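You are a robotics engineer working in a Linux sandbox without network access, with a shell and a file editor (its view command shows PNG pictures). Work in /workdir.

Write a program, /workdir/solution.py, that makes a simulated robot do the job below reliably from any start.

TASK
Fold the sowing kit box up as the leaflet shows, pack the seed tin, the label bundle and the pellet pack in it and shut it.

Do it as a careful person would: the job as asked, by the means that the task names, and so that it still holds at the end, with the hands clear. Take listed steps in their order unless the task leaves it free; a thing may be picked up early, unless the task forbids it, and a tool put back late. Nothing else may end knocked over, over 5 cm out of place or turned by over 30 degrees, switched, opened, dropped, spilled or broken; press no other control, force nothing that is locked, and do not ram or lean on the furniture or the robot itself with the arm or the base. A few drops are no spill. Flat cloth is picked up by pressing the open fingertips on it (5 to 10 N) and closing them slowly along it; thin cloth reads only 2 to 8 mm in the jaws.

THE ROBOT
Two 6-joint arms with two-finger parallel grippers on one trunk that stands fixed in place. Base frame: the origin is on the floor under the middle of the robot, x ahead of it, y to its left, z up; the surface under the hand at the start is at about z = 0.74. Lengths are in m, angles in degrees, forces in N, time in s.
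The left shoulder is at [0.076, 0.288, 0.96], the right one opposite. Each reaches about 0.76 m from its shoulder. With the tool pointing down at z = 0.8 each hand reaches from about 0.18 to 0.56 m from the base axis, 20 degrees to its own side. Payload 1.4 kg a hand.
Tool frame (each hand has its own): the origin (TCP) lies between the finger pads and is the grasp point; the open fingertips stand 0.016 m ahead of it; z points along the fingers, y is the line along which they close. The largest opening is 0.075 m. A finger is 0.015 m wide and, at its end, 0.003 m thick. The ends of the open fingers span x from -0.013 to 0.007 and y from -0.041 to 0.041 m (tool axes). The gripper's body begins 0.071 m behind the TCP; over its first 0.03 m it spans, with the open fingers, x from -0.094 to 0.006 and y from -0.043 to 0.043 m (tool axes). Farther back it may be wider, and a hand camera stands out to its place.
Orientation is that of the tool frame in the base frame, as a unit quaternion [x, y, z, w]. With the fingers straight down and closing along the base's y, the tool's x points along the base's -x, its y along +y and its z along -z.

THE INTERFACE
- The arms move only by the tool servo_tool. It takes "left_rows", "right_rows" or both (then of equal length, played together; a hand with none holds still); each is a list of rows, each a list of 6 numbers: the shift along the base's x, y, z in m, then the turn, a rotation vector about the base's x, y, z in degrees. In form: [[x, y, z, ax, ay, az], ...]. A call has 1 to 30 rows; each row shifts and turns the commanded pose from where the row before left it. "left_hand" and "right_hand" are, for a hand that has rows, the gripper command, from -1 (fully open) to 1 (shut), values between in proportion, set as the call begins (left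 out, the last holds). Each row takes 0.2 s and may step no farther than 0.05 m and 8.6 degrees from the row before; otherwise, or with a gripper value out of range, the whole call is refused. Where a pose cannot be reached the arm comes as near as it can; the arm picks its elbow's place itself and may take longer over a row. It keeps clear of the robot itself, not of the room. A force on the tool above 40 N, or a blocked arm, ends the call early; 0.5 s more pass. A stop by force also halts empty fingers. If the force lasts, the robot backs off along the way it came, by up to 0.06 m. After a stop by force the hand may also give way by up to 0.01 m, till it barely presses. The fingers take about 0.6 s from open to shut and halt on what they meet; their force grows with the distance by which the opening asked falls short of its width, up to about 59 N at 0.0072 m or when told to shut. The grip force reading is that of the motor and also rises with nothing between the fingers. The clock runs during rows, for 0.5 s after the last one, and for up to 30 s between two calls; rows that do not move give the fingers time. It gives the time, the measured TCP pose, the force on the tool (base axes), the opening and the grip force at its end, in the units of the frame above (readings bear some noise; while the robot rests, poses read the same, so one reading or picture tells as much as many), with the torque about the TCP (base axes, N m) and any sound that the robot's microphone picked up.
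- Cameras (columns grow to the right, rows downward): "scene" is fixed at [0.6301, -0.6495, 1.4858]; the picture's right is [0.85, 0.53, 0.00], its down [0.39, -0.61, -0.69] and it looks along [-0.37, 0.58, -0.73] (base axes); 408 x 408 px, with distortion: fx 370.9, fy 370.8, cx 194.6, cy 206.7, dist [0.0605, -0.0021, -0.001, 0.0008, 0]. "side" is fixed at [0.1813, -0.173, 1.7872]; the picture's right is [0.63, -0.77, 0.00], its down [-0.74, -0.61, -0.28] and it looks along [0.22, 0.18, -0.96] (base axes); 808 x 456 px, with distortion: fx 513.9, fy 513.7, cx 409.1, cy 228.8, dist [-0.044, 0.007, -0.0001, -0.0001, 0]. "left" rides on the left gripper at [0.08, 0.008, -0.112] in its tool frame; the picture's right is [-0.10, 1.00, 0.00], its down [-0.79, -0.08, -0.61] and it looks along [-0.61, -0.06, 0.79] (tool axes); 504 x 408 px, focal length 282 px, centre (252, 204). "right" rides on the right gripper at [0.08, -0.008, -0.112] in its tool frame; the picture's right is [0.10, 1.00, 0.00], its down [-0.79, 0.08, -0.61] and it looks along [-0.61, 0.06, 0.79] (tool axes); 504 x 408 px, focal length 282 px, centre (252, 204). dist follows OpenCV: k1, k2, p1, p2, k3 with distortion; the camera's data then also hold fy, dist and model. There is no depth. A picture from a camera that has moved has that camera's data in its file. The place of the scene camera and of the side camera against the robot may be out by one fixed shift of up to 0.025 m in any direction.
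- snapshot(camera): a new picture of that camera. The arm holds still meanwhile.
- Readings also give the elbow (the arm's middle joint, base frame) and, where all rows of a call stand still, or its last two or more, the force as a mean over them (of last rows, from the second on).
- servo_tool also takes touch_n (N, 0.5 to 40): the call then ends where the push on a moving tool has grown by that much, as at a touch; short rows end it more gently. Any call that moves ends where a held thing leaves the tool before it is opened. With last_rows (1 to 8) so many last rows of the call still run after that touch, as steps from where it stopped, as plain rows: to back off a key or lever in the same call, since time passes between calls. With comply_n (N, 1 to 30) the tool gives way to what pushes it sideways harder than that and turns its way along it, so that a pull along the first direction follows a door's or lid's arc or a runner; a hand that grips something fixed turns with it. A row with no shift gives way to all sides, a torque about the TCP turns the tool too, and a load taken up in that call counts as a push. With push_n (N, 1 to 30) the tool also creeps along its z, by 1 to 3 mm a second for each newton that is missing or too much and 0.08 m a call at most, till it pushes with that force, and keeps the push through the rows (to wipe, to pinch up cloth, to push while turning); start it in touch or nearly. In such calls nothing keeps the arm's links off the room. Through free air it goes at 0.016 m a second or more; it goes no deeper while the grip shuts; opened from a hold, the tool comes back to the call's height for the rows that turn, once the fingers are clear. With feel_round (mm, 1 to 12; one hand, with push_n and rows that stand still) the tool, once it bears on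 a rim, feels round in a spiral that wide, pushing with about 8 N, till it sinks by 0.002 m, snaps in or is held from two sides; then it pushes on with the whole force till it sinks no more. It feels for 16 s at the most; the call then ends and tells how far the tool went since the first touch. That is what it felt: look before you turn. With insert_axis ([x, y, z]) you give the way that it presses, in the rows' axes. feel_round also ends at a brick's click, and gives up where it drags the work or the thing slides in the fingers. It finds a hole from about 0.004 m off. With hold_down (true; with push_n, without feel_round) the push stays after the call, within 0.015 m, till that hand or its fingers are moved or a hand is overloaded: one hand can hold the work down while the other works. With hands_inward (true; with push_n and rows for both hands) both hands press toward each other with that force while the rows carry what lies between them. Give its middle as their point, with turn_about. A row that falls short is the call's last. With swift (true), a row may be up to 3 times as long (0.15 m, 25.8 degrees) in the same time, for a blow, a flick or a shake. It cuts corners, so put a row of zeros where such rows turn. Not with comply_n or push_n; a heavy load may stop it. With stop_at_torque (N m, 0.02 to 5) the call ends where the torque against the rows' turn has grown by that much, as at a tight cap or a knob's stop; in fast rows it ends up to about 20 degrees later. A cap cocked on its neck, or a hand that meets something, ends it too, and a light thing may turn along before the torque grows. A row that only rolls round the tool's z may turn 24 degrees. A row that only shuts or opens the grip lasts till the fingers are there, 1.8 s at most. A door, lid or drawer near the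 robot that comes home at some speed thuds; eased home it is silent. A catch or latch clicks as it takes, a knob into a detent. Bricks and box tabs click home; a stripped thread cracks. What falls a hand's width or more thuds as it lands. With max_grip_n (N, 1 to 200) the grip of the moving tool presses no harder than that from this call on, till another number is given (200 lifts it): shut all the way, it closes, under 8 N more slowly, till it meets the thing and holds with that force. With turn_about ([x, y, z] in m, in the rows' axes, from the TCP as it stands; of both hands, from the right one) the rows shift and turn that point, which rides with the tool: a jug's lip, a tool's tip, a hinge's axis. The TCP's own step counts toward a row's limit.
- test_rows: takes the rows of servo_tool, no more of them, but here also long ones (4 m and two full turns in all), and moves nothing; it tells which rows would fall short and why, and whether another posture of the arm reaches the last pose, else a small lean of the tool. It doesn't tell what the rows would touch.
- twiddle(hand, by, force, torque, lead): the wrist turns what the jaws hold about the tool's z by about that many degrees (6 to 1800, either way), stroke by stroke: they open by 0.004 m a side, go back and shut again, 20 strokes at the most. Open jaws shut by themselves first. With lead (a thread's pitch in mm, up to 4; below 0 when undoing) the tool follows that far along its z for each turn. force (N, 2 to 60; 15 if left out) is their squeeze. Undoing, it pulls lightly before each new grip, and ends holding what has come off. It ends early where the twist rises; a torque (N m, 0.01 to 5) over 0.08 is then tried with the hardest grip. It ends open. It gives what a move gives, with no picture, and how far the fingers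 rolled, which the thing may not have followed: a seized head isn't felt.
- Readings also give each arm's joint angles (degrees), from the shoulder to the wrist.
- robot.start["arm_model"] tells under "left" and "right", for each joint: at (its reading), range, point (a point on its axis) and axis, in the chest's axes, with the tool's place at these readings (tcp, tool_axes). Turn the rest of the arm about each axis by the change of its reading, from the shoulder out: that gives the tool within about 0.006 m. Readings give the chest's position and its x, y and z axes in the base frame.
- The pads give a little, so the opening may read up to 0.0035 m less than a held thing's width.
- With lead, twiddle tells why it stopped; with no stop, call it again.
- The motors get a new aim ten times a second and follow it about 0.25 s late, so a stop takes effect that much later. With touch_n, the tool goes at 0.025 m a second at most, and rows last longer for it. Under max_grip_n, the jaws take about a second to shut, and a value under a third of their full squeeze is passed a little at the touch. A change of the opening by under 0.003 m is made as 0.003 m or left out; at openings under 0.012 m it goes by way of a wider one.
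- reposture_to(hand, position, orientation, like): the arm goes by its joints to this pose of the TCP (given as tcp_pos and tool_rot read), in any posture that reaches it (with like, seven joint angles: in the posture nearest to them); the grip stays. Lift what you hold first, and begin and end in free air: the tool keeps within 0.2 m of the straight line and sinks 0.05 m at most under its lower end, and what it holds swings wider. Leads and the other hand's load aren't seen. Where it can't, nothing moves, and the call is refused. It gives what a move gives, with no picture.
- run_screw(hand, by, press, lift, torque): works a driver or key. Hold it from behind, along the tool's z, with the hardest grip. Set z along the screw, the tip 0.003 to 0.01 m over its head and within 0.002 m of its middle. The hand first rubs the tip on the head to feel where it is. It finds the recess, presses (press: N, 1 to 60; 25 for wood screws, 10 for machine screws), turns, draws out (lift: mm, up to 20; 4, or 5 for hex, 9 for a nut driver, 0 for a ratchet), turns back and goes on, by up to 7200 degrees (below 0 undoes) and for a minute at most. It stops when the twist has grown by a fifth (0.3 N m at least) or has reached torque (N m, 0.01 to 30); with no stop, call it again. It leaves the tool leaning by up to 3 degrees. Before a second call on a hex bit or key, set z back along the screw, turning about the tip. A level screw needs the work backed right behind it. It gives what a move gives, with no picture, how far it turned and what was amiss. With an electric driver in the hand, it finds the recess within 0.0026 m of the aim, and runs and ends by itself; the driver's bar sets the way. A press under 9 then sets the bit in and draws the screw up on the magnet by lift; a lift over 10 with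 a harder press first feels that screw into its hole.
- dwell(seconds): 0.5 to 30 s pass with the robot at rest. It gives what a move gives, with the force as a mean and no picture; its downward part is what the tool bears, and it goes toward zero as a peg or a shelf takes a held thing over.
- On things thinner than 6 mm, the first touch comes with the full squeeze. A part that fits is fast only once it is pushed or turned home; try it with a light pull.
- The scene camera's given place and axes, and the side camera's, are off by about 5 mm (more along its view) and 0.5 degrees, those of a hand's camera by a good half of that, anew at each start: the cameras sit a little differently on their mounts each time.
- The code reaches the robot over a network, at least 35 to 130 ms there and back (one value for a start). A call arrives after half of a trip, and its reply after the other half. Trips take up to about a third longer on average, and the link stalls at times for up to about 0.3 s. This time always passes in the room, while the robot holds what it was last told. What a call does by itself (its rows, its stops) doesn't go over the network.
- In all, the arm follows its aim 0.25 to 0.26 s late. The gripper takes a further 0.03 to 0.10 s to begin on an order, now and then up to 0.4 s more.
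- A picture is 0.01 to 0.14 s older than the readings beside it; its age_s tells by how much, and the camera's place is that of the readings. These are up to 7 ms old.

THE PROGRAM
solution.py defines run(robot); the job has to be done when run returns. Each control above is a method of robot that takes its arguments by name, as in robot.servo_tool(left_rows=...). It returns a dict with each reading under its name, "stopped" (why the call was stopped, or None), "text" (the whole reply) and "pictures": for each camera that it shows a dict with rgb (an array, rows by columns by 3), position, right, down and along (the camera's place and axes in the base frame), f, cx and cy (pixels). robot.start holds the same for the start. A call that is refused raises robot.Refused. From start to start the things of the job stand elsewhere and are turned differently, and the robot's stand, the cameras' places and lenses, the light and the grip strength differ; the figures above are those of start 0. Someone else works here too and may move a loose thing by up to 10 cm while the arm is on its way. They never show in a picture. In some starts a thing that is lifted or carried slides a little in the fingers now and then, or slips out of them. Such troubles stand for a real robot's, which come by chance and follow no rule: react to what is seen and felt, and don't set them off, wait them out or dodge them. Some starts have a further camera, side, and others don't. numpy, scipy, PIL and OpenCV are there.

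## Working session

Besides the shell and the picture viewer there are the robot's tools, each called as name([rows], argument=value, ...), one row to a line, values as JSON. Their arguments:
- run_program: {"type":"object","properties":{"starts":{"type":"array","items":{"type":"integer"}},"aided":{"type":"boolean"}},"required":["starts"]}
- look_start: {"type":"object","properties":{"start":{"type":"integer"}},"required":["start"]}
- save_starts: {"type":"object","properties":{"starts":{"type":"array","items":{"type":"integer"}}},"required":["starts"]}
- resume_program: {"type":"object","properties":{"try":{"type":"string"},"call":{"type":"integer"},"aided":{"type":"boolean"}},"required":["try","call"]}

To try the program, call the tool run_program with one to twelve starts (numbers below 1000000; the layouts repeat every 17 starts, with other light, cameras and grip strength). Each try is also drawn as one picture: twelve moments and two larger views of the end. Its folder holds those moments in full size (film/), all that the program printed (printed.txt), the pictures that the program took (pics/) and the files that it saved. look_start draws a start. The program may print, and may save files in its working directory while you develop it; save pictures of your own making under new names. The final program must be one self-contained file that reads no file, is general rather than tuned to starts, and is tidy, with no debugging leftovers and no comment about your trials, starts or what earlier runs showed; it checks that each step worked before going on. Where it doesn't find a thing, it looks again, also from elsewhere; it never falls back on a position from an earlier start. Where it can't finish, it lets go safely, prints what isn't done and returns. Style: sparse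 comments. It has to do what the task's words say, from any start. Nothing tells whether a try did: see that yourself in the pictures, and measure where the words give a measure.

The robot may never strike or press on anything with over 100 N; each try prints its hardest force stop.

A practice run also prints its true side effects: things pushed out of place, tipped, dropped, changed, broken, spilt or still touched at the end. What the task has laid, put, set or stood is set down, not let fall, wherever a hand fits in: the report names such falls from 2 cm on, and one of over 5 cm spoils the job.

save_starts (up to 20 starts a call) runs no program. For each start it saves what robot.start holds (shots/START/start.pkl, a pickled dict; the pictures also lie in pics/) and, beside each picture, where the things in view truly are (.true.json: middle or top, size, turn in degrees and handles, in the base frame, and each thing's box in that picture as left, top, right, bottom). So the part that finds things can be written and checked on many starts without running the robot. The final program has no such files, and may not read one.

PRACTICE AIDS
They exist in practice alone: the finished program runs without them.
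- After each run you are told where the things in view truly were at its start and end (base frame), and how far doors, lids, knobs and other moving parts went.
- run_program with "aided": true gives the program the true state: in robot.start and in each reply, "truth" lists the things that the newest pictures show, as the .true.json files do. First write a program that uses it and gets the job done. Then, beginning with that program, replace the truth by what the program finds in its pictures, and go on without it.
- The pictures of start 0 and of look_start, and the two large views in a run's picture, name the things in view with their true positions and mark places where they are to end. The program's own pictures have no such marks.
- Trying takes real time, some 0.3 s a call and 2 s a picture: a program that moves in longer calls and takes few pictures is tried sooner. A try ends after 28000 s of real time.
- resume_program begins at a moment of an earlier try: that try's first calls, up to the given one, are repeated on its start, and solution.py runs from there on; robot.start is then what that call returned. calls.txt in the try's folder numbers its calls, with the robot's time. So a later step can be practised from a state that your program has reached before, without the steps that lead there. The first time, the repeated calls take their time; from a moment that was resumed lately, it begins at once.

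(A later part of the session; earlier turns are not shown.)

```bash
cd /workdir && cat src/e_job.py src/f_two.py
```

```text
PARK = {'left': vec(15, 0, 100, 60, 0, 0), 'right': vec(-15, 0, 100, 60, 0, 0)}
FRONT = ['front wall', 'wall top', 'inner wall']
NOSE = vec(0.0015, 0, TIP)
CORNERS = np.array([NOSE + (x, y, 0) for x in (-0.0055, 0.0055) for y in (-0.003, 0.003)])
GRASP = vec(0, 0, 0.012)
GRIP = 18
INSIDE = [(0, 0.04), (0.03, 0.04), (-0.03, 0.04), (0, 0.1)]
FLOOR = [(0, -0.015), (0, -0.03), (0, 0), (0.02, -0.02), (-0.02, -0.02)]
DRAG_SPOTS = [('base', (0, 0)), ('lid', (0, 0.2)), ('front wall', (0, -0.1)), ('inner wall', (0, -0.155)), ('lid', (0, 0.25)),
              ('back wall', (0, 0.1)), ('lid', (0.05, 0.2)), ('lid', (-0.05, 0.2)), ('base', (0.04, -0.02)), ('base', (-0.04, -0.02))]
PLACES = {'seed tin': (-0.034, 0, 0), 'label bundle': (0, 0.047, 0), 'pellet pack': (0.03, -0.004, 90)}


def astride(out, roll, lean, flip):
    """Tool axes with the jaws across a crease: rolled about it and leant along it."""
    along = np.cross(out, EZ)
    z = -EZ * cosd(lean) + along * sind(lean)
    return rot(along, roll) @ np.c_[np.cross(flip * out, z), flip * out, z]


def leaning(azimuth, tilt, spin):
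    """Tool axes with the fingers down and the hand leant toward an azimuth."""
    return rot(EZ, azimuth) @ rot(EY, tilt) @ rot(EZ, spin - azimuth) @ DOWN


def upright_axes():
    R = leaning(*grid(range(0, 360, 45), (0, 15, 30, 42), range(0, 360, 30)))
    return R[np.unique(np.round(R.reshape(-1, 9), 3) + 0.0, axis=0, return_index=True)[1]]


UPRIGHT = upright_axes()
LOWEST = CORNERS[np.argmin(UPRIGHT[:, 2] @ CORNERS.T, axis=1)]


def low_corner(R):
    return 0.0015 + np.clip(-R[2, 0] * 0.05, -0.0055, 0.0055)


def moved(hand, q, shift):
    """Joint angles with the tool shifted, or raised at the shoulder where that is out of reach."""
    p, R = fk(hand, q)
    there, margin = ik(hand, p + shift, R)
    return there if margin > 1 else np.clip(q + vec(0, -150, 0, 0, 0, 0) * shift[2], *LIMITS.T)


def worth(room):
    """The first millimetres of room count most, and with none it cannot be done."""
    return np.where(room > 0, 20 * np.tanh(np.maximum(room, 0) / 9), -np.inf)


class Job:
    def __init__(self, robot):
        self.arms = Arms(robot)
        self.eyes = Eyes(self.arms)
        self.box = Box(0.4, 0.15, 0)
        self.leaflet = Leaflet(vec(0.53, -0.15, TABLE), vec(0.53, 0.6, TABLE))
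        self.table, self.home, self.items = None, None, {}
        self.holder, self.held_at, self.taken = None, None, None
        self.seated, self.calibrated, self.doing = False, False, 'find the box'

    def rooms(self, hand, q, width, slabs=(), tip=0.012):
        """How much room each posture leaves to the trunk, the table, the leaflet and the things, in steps of 2 mm."""
        p, R = fk(hand, q)
        spheres = arm_spheres(hand, q, width)
        gap = np.minimum(trunk_gap(spheres), (spheres[..., 18:, 2] - spheres[..., 18:, 3]).min(-1) - TABLE)
        shape = hand_points(hand, round(width, 3))
        shape = shape[shape[:, 2] < TIP - tip]
        points = p[..., None, :] + shape @ np.swapaxes(R, -1, -2)
        gap = np.minimum(gap, ((points[..., 2] - TABLE) / np.clip((TIP - shape[:, 2]) / 0.1, 0.12, 1)).min(-1))
        gap = np.minimum(gap, self.leaflet.gap(spheres))
        slabs = list(slabs) + [item.slab() for name, item in self.items.items() if name != self.taken]
        return 500 * np.minimum(gap, 3 * (slab_gap(points, slabs) - 0.002))

    def room(self, hand, q, width, slabs=(), other=None, tip=0.012):
        other = self.arms.spheres(OTHER[hand]) if other is None else other
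        return min(self.rooms(hand, q, width, slabs, tip).min(), 500 * sphere_gap(arm_spheres(hand, q, width), other).min())

    def choose(self, options, what):
        """The option with most room. Each is (cost, hand, joints, margin, keywords for room, result)."""
        best, result = -np.inf, None
        for cost, hand, q, margin, keywords, value in sorted(options, key=lambda o: o[0] - min(o[3], 20)):
            if min(margin, 20) - cost <= best or margin < 2:
                continue
            room = min(margin, 20, self.room(hand, q, **keywords))
            if room > 0 and room - cost > best:
                best, result = room - cost, value
        if result is None:
            raise OutOfReach(f'no way to reach {what}')
        return result

    def travel(self, hand, goal, width=None, rest=0):
        """Through free air to the joint angles of the goal."""
        arms = self.arms
        start = arms.aimed(hand)
        opening = max(arms.width(hand), width or 0)

        aside = 0.07 * SIDE[hand] * EY
        vias = [[], [PARK[hand]]] + [[moved(hand, goal, aside + (x, 0, 0.03))] for x in (0, -0.05, 0.05)]
        best = None
        for height, via in itertools.product((0, 0.04, 0.08, 0.14), vias):
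            knots = [start, moved(hand, start, height * EZ), *via, moved(hand, goal, height * EZ), goal]
            path = np.vstack([np.linspace(a, b, int(np.abs(b - a).max() / 5) + 2)[1:] for a, b in zip(knots, knots[1:])])
            room = min(self.room(hand, path, opening, self.box.slabs(), tip=-0.1), 12)
            if best is None or room - 0.03 * len(path) > best[0]:
                best = room - 0.03 * len(path), path, room
            if room == 12:
                break
        ends = self.room(hand, vec(start, goal), opening, self.box.slabs(), tip=-0.1)
        if best[2] < min(ends, 0) - 1:
            raise Trouble(f'no free way for the {hand} hand')
        arms.move(hand, np.vstack([best[1]] + [goal] * rest), width, step=0.045, turn=8, max_grip_n=200)

    def park(self, hand):
        if np.abs(self.arms.aimed(hand) - PARK[hand]).max() > 3:
            self.travel(hand, PARK[hand])
        if self.arms.adrift[hand]:
            self.arms.rehome(hand, PARK[hand])

    def stances(self, hand, spots, states, press):
        """Ways to press on the card with shut fingers, the best first: quality, joints, place, axes and corner."""
        places = self.box.world(np.c_[spots, np.full(len(spots), CARD)])
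        q, margin = ik(hand, places[:, None] - apply(UPRIGHT, LOWEST), UPRIGHT)
        spot, i = np.nonzero(margin > 7)
        q = q[spot, i]
        room = np.minimum(np.minimum(margin[spot, i] - 4, 20), self.rooms(hand, q, 0, raised(states)))
        quality = room - 0.3 * spot - 8 * (1 + UPRIGHT[i, 2, 2]) - np.maximum(press - most_press(hand, q, LOWEST[i]), 0)
        best = np.argsort(np.where(room > 3, -quality, np.inf))[:min((room > 3).sum(), 300)]
        return quality[best], q[best], places[spot[best]], UPRIGHT[i[best]], LOWEST[i[best]]

    def pair(self, works, spots, states, press, push, what):
        """The best way for one hand to work while the other holds against its push.
        Works are (room, cost, hand, joints, aimed joints, width, result)."""
        best, result, holds = -np.inf, None, {}
        for room, cost, hand, q, aims, width, value in sorted(works, key=lambda w: w[1] - worth(w[0]))[:120]:
            other = OTHER[hand]
            if worth(room) - cost <= best:
                break
            if other not in holds:
                quality, joints, *stance = self.stances(other, spots, states, press)
                aimed = pressing(other, *stance, press, -0.65 * push * (1, 1, 0))
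                holds[other] = np.minimum(quality, joint_room(aimed) + 4), arm_spheres(other, joints, 0), arm_spheres(other, aimed, 0), stance
            quality, spheres, aimed, (places, R, corners) = holds[other]
            middle = fk(hand, q)[0].mean(0)
            twist = np.abs(np.cross(middle - places, push)[:, 2])
            crossed = np.maximum(SIDE[hand] * (places[:, 1] - middle[1]) + 0.04, 0)
            merit = 0.4 * quality - 240 * np.maximum(twist - 0.25, 0) ** 2 - 100 * crossed - 8 - cost
            k = np.flatnonzero(worth(room) + merit > best)
            if len(k):
                way = np.vstack([q, *[moved(hand, q[n], 0.06 * EZ) for n in (0, len(q) // 2)]])
                gap = np.minimum(sphere_gap(arm_spheres(hand, way, width), spheres[k]).min(0) - 0.012,
                                 sphere_gap(arm_spheres(hand, aims, width), aimed[k]).min(0) + 0.002)
                total = worth(np.minimum(500 * gap, room)) + merit[k]
                if total.max() > best:
                    best, i = total.max(), k[np.argmax(total)]
                    result = value, (other, places[i], R[i], corners[i], press), best
        if result is None:
            raise OutOfReach(f'no way to reach {what} with both hands')
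        return result

    def hold(self, hand, place, R, point, press):
        arms = self.arms
        self.travel(hand, solve(hand, place + 0.07 * EZ, R, point), 0)
        lead = arms.settle(hand, place + 0.008 * EZ, R, point, 0.003)
        arms.move(hand, solve(hand, place + lead, R, point, -3 * EZ), step=0.004)
        place = np.r_[arms.point(hand, point)[:2], place[2]]
        arms.move(hand, pressing(hand, place, R, point, press), step=0.012)
        self.holder = hand, place, R, point, press
        self.held_at = arms.point(hand, point)

    def let_go(self):
        if not self.holder:
            return
        hand, place, R, point, _ = self.holder
        self.holder = None
        place = np.r_[self.arms.point(hand, point)[:2], place[2]]
        self.arms.move(hand, [solve(hand, place + h * EZ, R, point) for h in (0, 0.02, 0.07)], step=0.02)

    def slid(self):
        hand, _, _, point, _ = self.holder
        return (self.arms.point(hand, point) - self.held_at) * (1, 1, 0)

    def bear(self, hand, path, push, width=None, share=0.65, **options):
        """Moves the working hand while the holding one takes up its push."""
        other, place, R, corner, press = self.holder
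        paths = {hand: path, other: [pressing(other, place, R, corner, press, -share * push * (1, 1, 0))]}
        self.arms.run(paths, None if width is None else {hand: width}, **{'step': 0.012, **options})

    def follow(self, hand, places, R, point, forces, widths=None, limit=14, stride=0.008, **options):
        """Leads a point of the tool along places on the box, a stride ahead of where it has got to."""
        arms = self.arms
        way = np.r_[0, np.cumsum(np.linalg.norm(np.diff(places, axis=0), axis=1))]
        lead, felt, goal, stuck = np.zeros(6), forces[0], 0, 0
        for _ in range(int(2 * way[-1] / stride) + 6):
            aim = solve(hand, places[goal] + self.slid(), R[goal], point[goal], forces[goal]) + lead
            self.bear(hand, [aim], felt, None if widths is None else widths[goal], **options)
            here, felt = arms.point(hand, point[goal]) - self.slid(), arms.force(hand, point[goal])
            at = np.argmin(np.linalg.norm(places - here, axis=1))
            say('      err', goal, at, fmt((places[goal] - here) @ self.box.axes * 1e3, 0), 'slid', fmt(self.slid() @ self.box.axes * 1e3, 0), 'ff', fmt(forces[goal] @ self.box.axes), 'felt', fmt(felt @ self.box.axes))
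            stuck += np.linalg.norm(felt) > limit or -felt[2] > most_press(hand, arms.joints(hand), point[goal]) - 1
            if way[at] > way[-1] - 0.0015 or stuck > 1:
                break
            if not stuck:
                lead += 0.75 * (solve(hand, places[goal] + self.slid(), R[goal], point[goal]) - arms.joints(hand))
                goal = min(np.searchsorted(way, way[at] + stride), len(way) - 1)
        return at

    def touching(self, box, name, spot, R, shape):
        """Where the tool must be to touch the outer face of a panel with its nose over a spot; and the point that touches."""
        _, crease, out, outline = PANELS[name]
        axes, t = box.frames()[name]
        local = axes.T @ R
        p = np.r_[spot, 0] - local @ shape[0]
        points = p[:, None] + shape @ np.swapaxes(local, 1, 2)
        over = ((points[..., :2] > outline.min(0) - 0.007) & (points[..., :2] < outline.max(0) + 0.007)).all(-1)
        depth = np.where(over, points[..., 2], -1)
        p[:, 2] -= depth.max(1)
        weight = np.exp((depth - depth.max(1, keepdims=True)) / 0.0005)
        return p @ axes.T + t, (weight @ shape) / weight.sum(1, keepdims=True)

    def pushing(self, box, creases, place):
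        """The force at a place that holds these creases as the box has them."""
        levers = [np.cross(axis, place - point) for point, axis in map(box.hinge, creases)]
        moments = [self.box.spring(n, box.angles[n]) for n in creases]
        return np.linalg.lstsq(np.r_[levers, 0.006 * np.eye(3)], np.r_[moments, 0, 0, 0], rcond=None)[0]

    def take_hold(self, stance):
        self.park(OTHER[stance[0]])
        self.hold(*stance)

    def push(self, name, states, spot, creases, spots, press=20):
        """Pushes a panel through these states with shut fingers."""
        box, arms = self.box, self.arms
        angles = vec(*[s.angles[name] for s in states])
        way = box.hinge(name)[1][2]
        turns = (0, 0.45, 0.8) if abs(way) > 0.5 else (0,)
        azimuth, tilt, spin, turn = grid(range(0, 360, 45), (0, 15, 30, 42), range(0, 360, 30), turns)
        shape, works = finger_points(0), []
        for hand in HANDS:
            keep = np.arange(len(spin))
            score = np.full(len(spin), 20.0)
            cost = 0.08 * tilt
            joints = np.zeros((len(spin), 6, 6))
            for k, n in enumerate(np.linspace(0, len(states) - 1, 6).round().astype(int)):
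                R = leaning(azimuth[keep], tilt[keep], spin[keep] + way * turn[keep] * angles[n])
                p, point = self.touching(states[n], name, spot, R, shape)
                joints[keep, k], margin = ik(hand, p, R)
                ok = margin > 4
                keep, margin, point = keep[ok], margin[ok], point[ok]
                room = self.rooms(hand, joints[keep, k], 0, states[n].slabs([name]), tip=-1)
                score[keep] = np.minimum(score[keep], np.minimum(margin, room))
                stand_off = apply(R[ok], point - NOSE) @ states[n].frames()[name][0][:, 2]
                cost[keep] += (140 if k < 4 else 50) * np.maximum(stand_off - 0.008, 0)
                keep = keep[score[keep] > 2]
            works += [(score[i], cost[i], hand, joints[i], joints[i], 0, (hand, i)) for i in keep]
        middle = states[len(states) // 2]
        place = middle.frames()[name][0] @ np.r_[spot, 0] + middle.frames()[name][1]
        (hand, i), stance, _ = self.pair(works, spots, states[::len(states) // 4], press, self.pushing(middle, creases, place), 'the ' + name)
        say(name, hand, azimuth[i], tilt[i], spin[i], turn[i], 'hold', stance[0], fmt(box.local(stance[1]) * 1e3), fmt(-stance[2][:, 2], 2))
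        R = leaning(azimuth[i], tilt[i], spin[i] + way * turn[i] * angles)
        p, point = map(np.concatenate, zip(*[self.touching(s, name, spot, r[None], shape) for s, r in zip(states, R)]))
        places = p + apply(R, point)
        say('   contact', fmt(np.linalg.norm(point - NOSE, axis=1)[::6] * 1e3, 0), fmt([1e3 * (r @ (c - NOSE)) @ s.frames()[name][0][:, 2] for r, c, s in zip(R, point, states)][::6], 0))
< truncated lines 265-271 >
...zero(angles > rest_after(angles[-1]) - 35)[::-4]
        path = [solve(hand, places[k], R[k], point[k]) for k in back]
        last = back[-1]
        arms.move(hand, path + [solve(hand, places[last] + 0.05 * EZ, R[last], point[last])], step=0.02)

    def fold_ear(self, name, bend, spots):
        box = self.box
        side, crease, out, _ = PANELS[name]
        spot = vec(np.sign(crease[0]) * 0.099, crease[1] + 0.044 * out[1])
        states = [box.bent({name: a, side: np.interp(a, (0, 40, 150), (box.angles[side], min(box.angles[side], 81), min(box.angles[side], 81) - 4))}) for a in np.linspace(box.angles[name], bend, 49)]
        self.push(name, states, spot, [name], spots)
        self.box = box.bent({name: rest_after(bend)})

    def right_side(self, name, spots):
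        box = self.box
        states = [box.bent({name: a}) for a in np.linspace(box.angles[name], 92, 13)]
        self.push(name, states, vec(np.sign(PANELS[name][1][0]) * 0.118, 0), [name], spots)

    def astride_works(self, out, states, places, rolls, points, widths, forces, skip, cost=0.0):
        """The ways to lead a finger along places with the jaws across a crease."""
        works = []
        for hand, flip, lean in itertools.product(HANDS, (1, -1), range(-40, 41, 10)):
            R, point = self.astride_tool(out, rolls, points, flip, lean)
            q, margin = ik(hand, places - apply(R, point), R)
            if margin.min() > 3:
                aims = solve(hand, places, R, point, forces)
                room = min(self.rooms(hand, a, w, s.slabs(skip)) for a, w, s in zip(q, widths, states))
                room = min(room, margin.min(), joint_room(aims).min() + 4, 500 * trunk_gap(arm_spheres(hand, aims, WIDE)).min() + 4, 20)
                works.append((room, 0.15 * abs(lean) + cost, hand, q, aims, np.mean(widths), (hand, flip, lean, q)))
        return works

    def astride_tool(self, out, rolls, points, flip, lean):
        corner = low_corner(self.box.axes @ astride(out, 0, lean, flip))
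        return self.box.axes @ astride(out, rolls, lean, flip), points * (1, flip, 1) + corner * EX

    def edge_path(self, name, states, spot, rolls, widths, bites):
        """How the outer finger carries a flap by its edge through these states, its tip so far below that edge."""
        _, crease, out, _ = PANELS[name]
        frames = [s.frames()[name] for s in states]
        edge = crease + spot * np.cross(out, EZ) + reach_of(name) * out - CARD / 2 * EZ
        edges, radial = vec(*[t + R @ edge for R, t in frames]), vec(*[R @ out for R, _ in frames])
        slope = wrap(np.degrees(np.arctan2(radial[:, 2], radial @ self.box.axes @ out)) - 90) + 90
        bites = np.minimum(bites, np.where(slope < 90, (edges[:, 2] - TABLE - 0.004) / cosd(rolls), 1))
        down = np.where((slope > 90 + rolls)[:, None], radial, rot(self.box.hinge(name)[1], rolls) @ EZ)
        return edges - bites[:, None] * down, np.c_[0 * widths, widths / 2, 0 * widths + TIP], edges, radial

    def wall_path(self, name, angles, spot, last_roll):
        states = [self.box.bent({name: a}) for a in angles]
        rolls, widths = np.interp(angles, (50, 130), (-10, last_roll)), np.interp(angles, (45, 90), (0.05, 0.02))
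        places, points, edges, radial = self.edge_path(name, states, spot, rolls, widths, np.interp(angles, (80, 130), (0.015, 0.008)))
        forces = vec(*[0.8 * self.pushing(s, [name], p) for s, p in zip(states, edges)])
        return states, places, rolls, points, widths, forces - np.interp(angles, (20, 55), (4.5, 0))[:, None] * radial

    def fold_over(self, name, bend, spots, holds):
        """Bends a flap whose edge is off the table right over, so that it springs back to upright."""
        arms, out = self.arms, PANELS[name][2]
        works = []
        for spot, last_roll in itertools.product(spots, (-25, -10, 10)):
            path = self.wall_path(name, np.linspace(self.box.angles[name], bend, 7), spot, last_roll)
            found = self.astride_works(out, *path, self.box.flat() + [name], 0.05 * abs(last_roll + 10) + 40 * abs(spot - spots[0]))
            works += [(*w[:6], (*w[6], spot, last_roll)) for w in found]
        (hand, flip, lean, q, spot, last_roll), stance, _ = self.pair(works, holds, path[0], 16, path[5][1], 'the ' + name)
        say(name, hand, flip, lean, spot, last_roll, 'hold', stance[0], fmt(self.box.local(stance[1]) * 1e3), fmt(-stance[2][:, 2] @ self.box.axes, 2))
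        self.take_hold(stance)
        angles = np.linspace(self.box.angles[name], bend, 61)
        states, places, rolls, points, widths, forces = self.wall_path(name, angles, spot, last_roll)
        R, point = self.astride_tool(out, rolls, points, flip, lean)
        self.come_to(hand, places[0] + 0.01 * self.box.axes @ out, R[0], point[0], widths[0])
        at = self.follow(hand, places, R, point, forces, widths, limit=27)
        back = np.flatnonzero((angles > min(rest_after(angles[at]) - 15, angles[at] - 8)) & (angles <= angles[at]))[::-4]
        self.leave(hand, places[back], R[back], point[back], 0.04)
        self.box = self.box.bent({name: max(rest_after(angles[at]), self.box.angles[name])})

    def come_to(self, hand, place, R, point, width):
        self.travel(hand, solve(hand, place + self.slid() + 0.06 * EZ, R, point), width)
        self.arms.settle(hand, place + self.slid(), R, point, 0.003)

    def leave(self, hand, places, R, point, width=None):
        path = [solve(hand, p + self.slid(), r, c) for p, r, c in zip(places, R, point)]
        self.bear(hand, path + [solve(hand, places[-1] + self.slid() + 0.055 * EZ, R[-1], point[-1])], np.zeros(3), width, step=0.02)

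    def front(self, wall, over):
        top = np.interp(over, (0, 120, 180), (0, 25, 65))
        return self.box.but(front_wall=wall, wall_top=top, inner_wall=over - top)

    def raise_front(self, holds):
        arms, angles = self.arms, self.box.angles
        first, begun = angles['front wall'], angles['wall top'] + angles['inner wall']
        wall = np.linspace(first, 92, 61)
        states = [self.front(a, np.interp(a, (first, first + 12, 92), (begun, max(begun, 42), max(begun, 58)))) for a in wall]
        rolls, widths = 0 * wall - 25, 0 * wall + 0.04
        places, points, edges, _ = self.edge_path('inner wall', states, 0, rolls, widths, np.interp(wall, (40, 70), (0.026, 0.018)))
        forces = vec(*[0.8 * self.pushing(s, FRONT, p) for s, p in zip(states, edges)])
        path = [a[::10] for a in (states, places, rolls, points, widths, forces)]
        (hand, flip, lean, q), stance, _ = self.pair(self.astride_works(-EY, *path, FRONT), holds, path[0], 14, forces[30], 'the front wall')
        say('front', hand, flip, lean, 'hold', stance[0], fmt(self.box.local(stance[1]) * 1e3), fmt(-stance[2][:, 2] @ self.box.axes, 2))
        self.take_hold(stance)
        R, point = self.astride_tool(-EY, rolls, points, flip, lean)
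        self.come_to(hand, places[0] - 0.012 * self.box.axes[:, 1], R[0], point[0], 0.04)
        at = self.follow(hand, places, R, point, forces, widths, limit=9, stride=0.012)
        back = np.arange(at, min(at - 1, 14), -4)
        self.leave(hand, places[back], R[back], point[back])
        self.box = self.front(rest_after(wall[at]), 25)

    def roll_path(self):
        """The inner fingertip bears on the inner wall while the outer finger comes to back the front wall."""
        angles = self.box.angles
        first, begun = angles['front wall'], angles['wall top'] + angles['inner wall']
        hooked = begun > 70
        wall = np.r_[np.linspace(first, 91, 30), np.full(41, 91)]
        over = np.r_[np.interp(range(30), (18, 29), (begun, max(begun, 50))), np.linspace(max(begun, 50), 180, 42)[1:]]
        rolls = np.interp(over, (100, 150, 180), (-25, 0, 8))
        states = [self.front(a, b) for a, b in zip(wall, over)]
        frames = [s.frames() for s in states]
        hover = np.interp(wall, (80, 91), (0.006 * hooked, 0))
        places = vec(*[f['inner wall'][0] @ (0, y, -h) + f['inner wall'][1] for f, h, y in zip(frames, hover, np.interp(over, (90, 150), (-0.165, -0.17)))])
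        outside = vec(*[np.linspace((0, -0.08, 0), (0, -0.1255, 0), 46) @ f['front wall'][0].T + f['front wall'][1] for f in frames])
        spans = (outside - places[:, None]) @ self.box.axes @ astride(-EY, rolls, 0, 1)
        widths = np.where(spans[..., 2] < 0.003, spans[..., 1], 0).max(1)
        widths = widths if hooked else np.maximum(widths, np.interp(over, (90, 135), (0.056, 0.025), right=0))
        forces = vec(*[0.8 * self.pushing(s, FRONT[int(a > 85):], p) for s, a, p in zip(states, wall, places)])
        if hooked:
            forces[:30] = np.linspace(1, 4, 30)[:, None] * self.box.axes[:, 1]
        backed = np.clip((over - 110) / 25, 0, 1)[:, None]
        points = np.c_[0 * widths, -widths / 2 - np.interp(over, (60, 120), (0.003, 0)), 0 * widths + TIP]
        return states, places, rolls, points, widths, forces * (1 - backed) - 4 * backed * EZ

    def roll_front(self, holds):
        """Rolls the wall over the ears and rocks it, lightly held, till its tabs drop into their slots."""
        arms = self.arms
        states, places, rolls, points, widths, forces = whole = self.roll_path()
        path = [a[::10] for a in whole]
        works = [(w[0], 4 * w[1], *w[2:]) for w in self.astride_works(-EY, *path, FRONT + ['left front ear', 'right front ear', 'base'])]
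        (hand, flip, lean, q), stance, total = self.pair(works, holds, path[0], 14, path[5][3], 'the front wall')
        say('roll', round(total, 1), hand, flip, lean, 'hold', stance[0], fmt(self.box.local(stance[1]) * 1e3), fmt(-stance[2][:, 2] @ self.box.axes, 2))
        self.take_hold(stance)
        R, point = self.astride_tool(-EY, rolls, points, flip, lean)
        self.come_to(hand, places[0] - 0.014 * self.box.axes[:, 1] + 0.004 * EZ, R[0], point[0], widths[0])
        self.follow(hand, places, R, point, forces, widths, limit=20, max_grip_n=22)
        axis, place = self.box.hinge('front wall')[1], np.r_[arms.point(hand, NOSE)[:2], TABLE + 0.011]
        arms.jaws(hand, 0.0125)
        for roll, press in ((-4, 5), (0, 7), (4, 7), (6, 8), (0, 7), (-4, 7), (-8, 3)):
            self.bear(hand, [solve(hand, place, rot(axis, roll) @ R[-1], NOSE, -press * EZ)] * 2, np.zeros(3))
        R = rot(axis, -8) @ R[-1]
        place = arms.point(hand, NOSE) + 0.003 * EZ
        arms.move(hand, solve(hand, place, R, NOSE))
        arms.jaws(hand, 0.035)
        arms.move(hand, [solve(hand, place + h * EZ, R, NOSE) for h in (0.03, 0.08)], step=0.015)
        self.box, self.seated = self.box.but(front_wall=90, wall_top=78, inner_wall=102), False

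    def seat_front(self):
        """Presses on top of the rolled wall, so that its tabs click home."""
        box, options = self.box, []
        place = box.world(vec(0, -0.072, 0.052))
        for hand, azimuth, tilt, spin in itertools.product(HANDS, range(0, 360, 45), (0, 10, 20), (90, 270)):
            R = box.axes @ leaning(azimuth, tilt, spin)
            q, margin = ik(hand, place - R @ NOSE, R)
            keywords = dict(width=0, other=arm_spheres(OTHER[hand], PARK[OTHER[hand]], WIDE))
            options.append((0.3 * tilt + max(25 - most_press(hand, q, NOSE), 0), hand, q[None], margin, keywords, (hand, R)))
        hand, R = self.choose(options, 'the top of the front wall')
        self.take_hold((hand, place, R, NOSE, 6))
        for press in (12, 19, 26):
            self.arms.move(hand, pressing(hand, self.holder[1], R, NOSE, press), step=0.012)
        self.box, self.seated = box.but(front_wall=90, wall_top=87, inner_wall=92), True

    def lift_edge(self, name, spots):
        """One fingertip pins the card beside a crease while the other catches the flap's edge and rolls it up."""
        arms, box = self.arms, self.box
        _, crease, out, _ = PANELS[name]
        inset = 0.0035 if name == 'inner wall' else 0.009
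        width, span = reach_of(name) + inset + 0.011, reach_of(name) * cosd(box.angles[name]) + inset
        parked = {h: arm_spheres(OTHER[h], PARK[OTHER[h]], WIDE) for h in HANDS}

        def pad(R, flip, opening, share=1.0):
            return vec(low_corner(R), -flip * (opening / 2 + 0.001) * (2 * share - 1), TIP)

        options = []
        for hand, flip, lean, spot, top in itertools.product(HANDS, (1, -1), range(-30, 31, 10), spots, (55, 48, 42)):
            place = box.world(crease + spot * np.cross(out, EZ) - inset * out + CARD / 2 * EZ)
            R = box.axes @ astride(out, np.linspace(-3, top, 4), lean, flip)
            point = pad(R[0], flip, width)
            q, margin = ik(hand, place - R @ point, R)
            if margin.min() > 2:
                aims = pressing(hand, place, R, point, 20)
                margin = min(margin.min(), joint_room(aims).min() + 3, 500 * trunk_gap(arm_spheres(hand, aims, WIDE)).min())
                weak = max(19 - most_press(hand, q[0], point), 0)
                cost = 0.25 * abs(lean) + 30 * abs(spot - spots[0]) + 1.5 * weak + (55 - top) ** 2 / 30
                keywords = dict(width=width, slabs=box.slabs(box.flat() + [name]), other=parked[hand])
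                options.append((cost, hand, q, margin, keywords, (hand, flip, lean, top, place)))
        hand, flip, lean, top, place = self.choose(options, 'the ' + name)
        say('lift', name, hand, flip, lean, top, fmt(box.local(place) * 1e3))
        axis, flat = box.hinge(name)[1], box.angles[name] < 5
        R = box.axes @ astride(out, -2.6 if flat else 2, lean, flip)

        def at(place, roll, opening, press, share=1.0):
            axes, point = rot(axis, roll) @ R, pad(R, flip, opening, share)
            return pressing(hand, place + axes @ (point - pad(R, flip, opening)), axes, point, press)

        def anchor():
            return arms.point(hand, pad(R, flip, arms.width(hand)))

        self.park(OTHER[hand])
        self.travel(hand, at(place + 0.06 * EZ, 0, width, 0), width)
        lead = arms.settle(hand, place + 0.008 * EZ, R, pad(R, flip, width))
        arms.move(hand, at(place + lead, 0, width, 2), step=0.004)
        arms.move(hand, at(np.r_[anchor()[:2], place[2]], 0, width, 19, 0.6 if flat else 1), step=0.012)
        arms.move(hand, at(anchor(), 0, span, 19, 0.75 if flat else 1), 0, step=0.002, max_grip_n=16)
        held = arms.jaws(hand, 0, 16, wait=2)
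        say('  shut', round(held * 1e3, 1), 'expected', round(span * 1e3, 1))
        place, rolls = anchor(), np.linspace(0, top + 3, 20)
        if held > 0.02:
            arms.move(hand, [at(place, a, held - 0.007 * a / top, 19) for a in rolls[1:]])
        roll = rolls[-1] * (held > 0.02)
        arms.move(hand, at(anchor(), roll, width, 5), width, step=0.003, max_grip_n=200)
        place = anchor() - 0.004 * box.axes @ out
        arms.move(hand, [at(place + h * EZ, roll * share, width, 0) for h, share in ((0.006, 1), (0.012, 0.6), (0.03, 0.2), (0.07, 0))])
        self.box = box.bent({name: 17})
```

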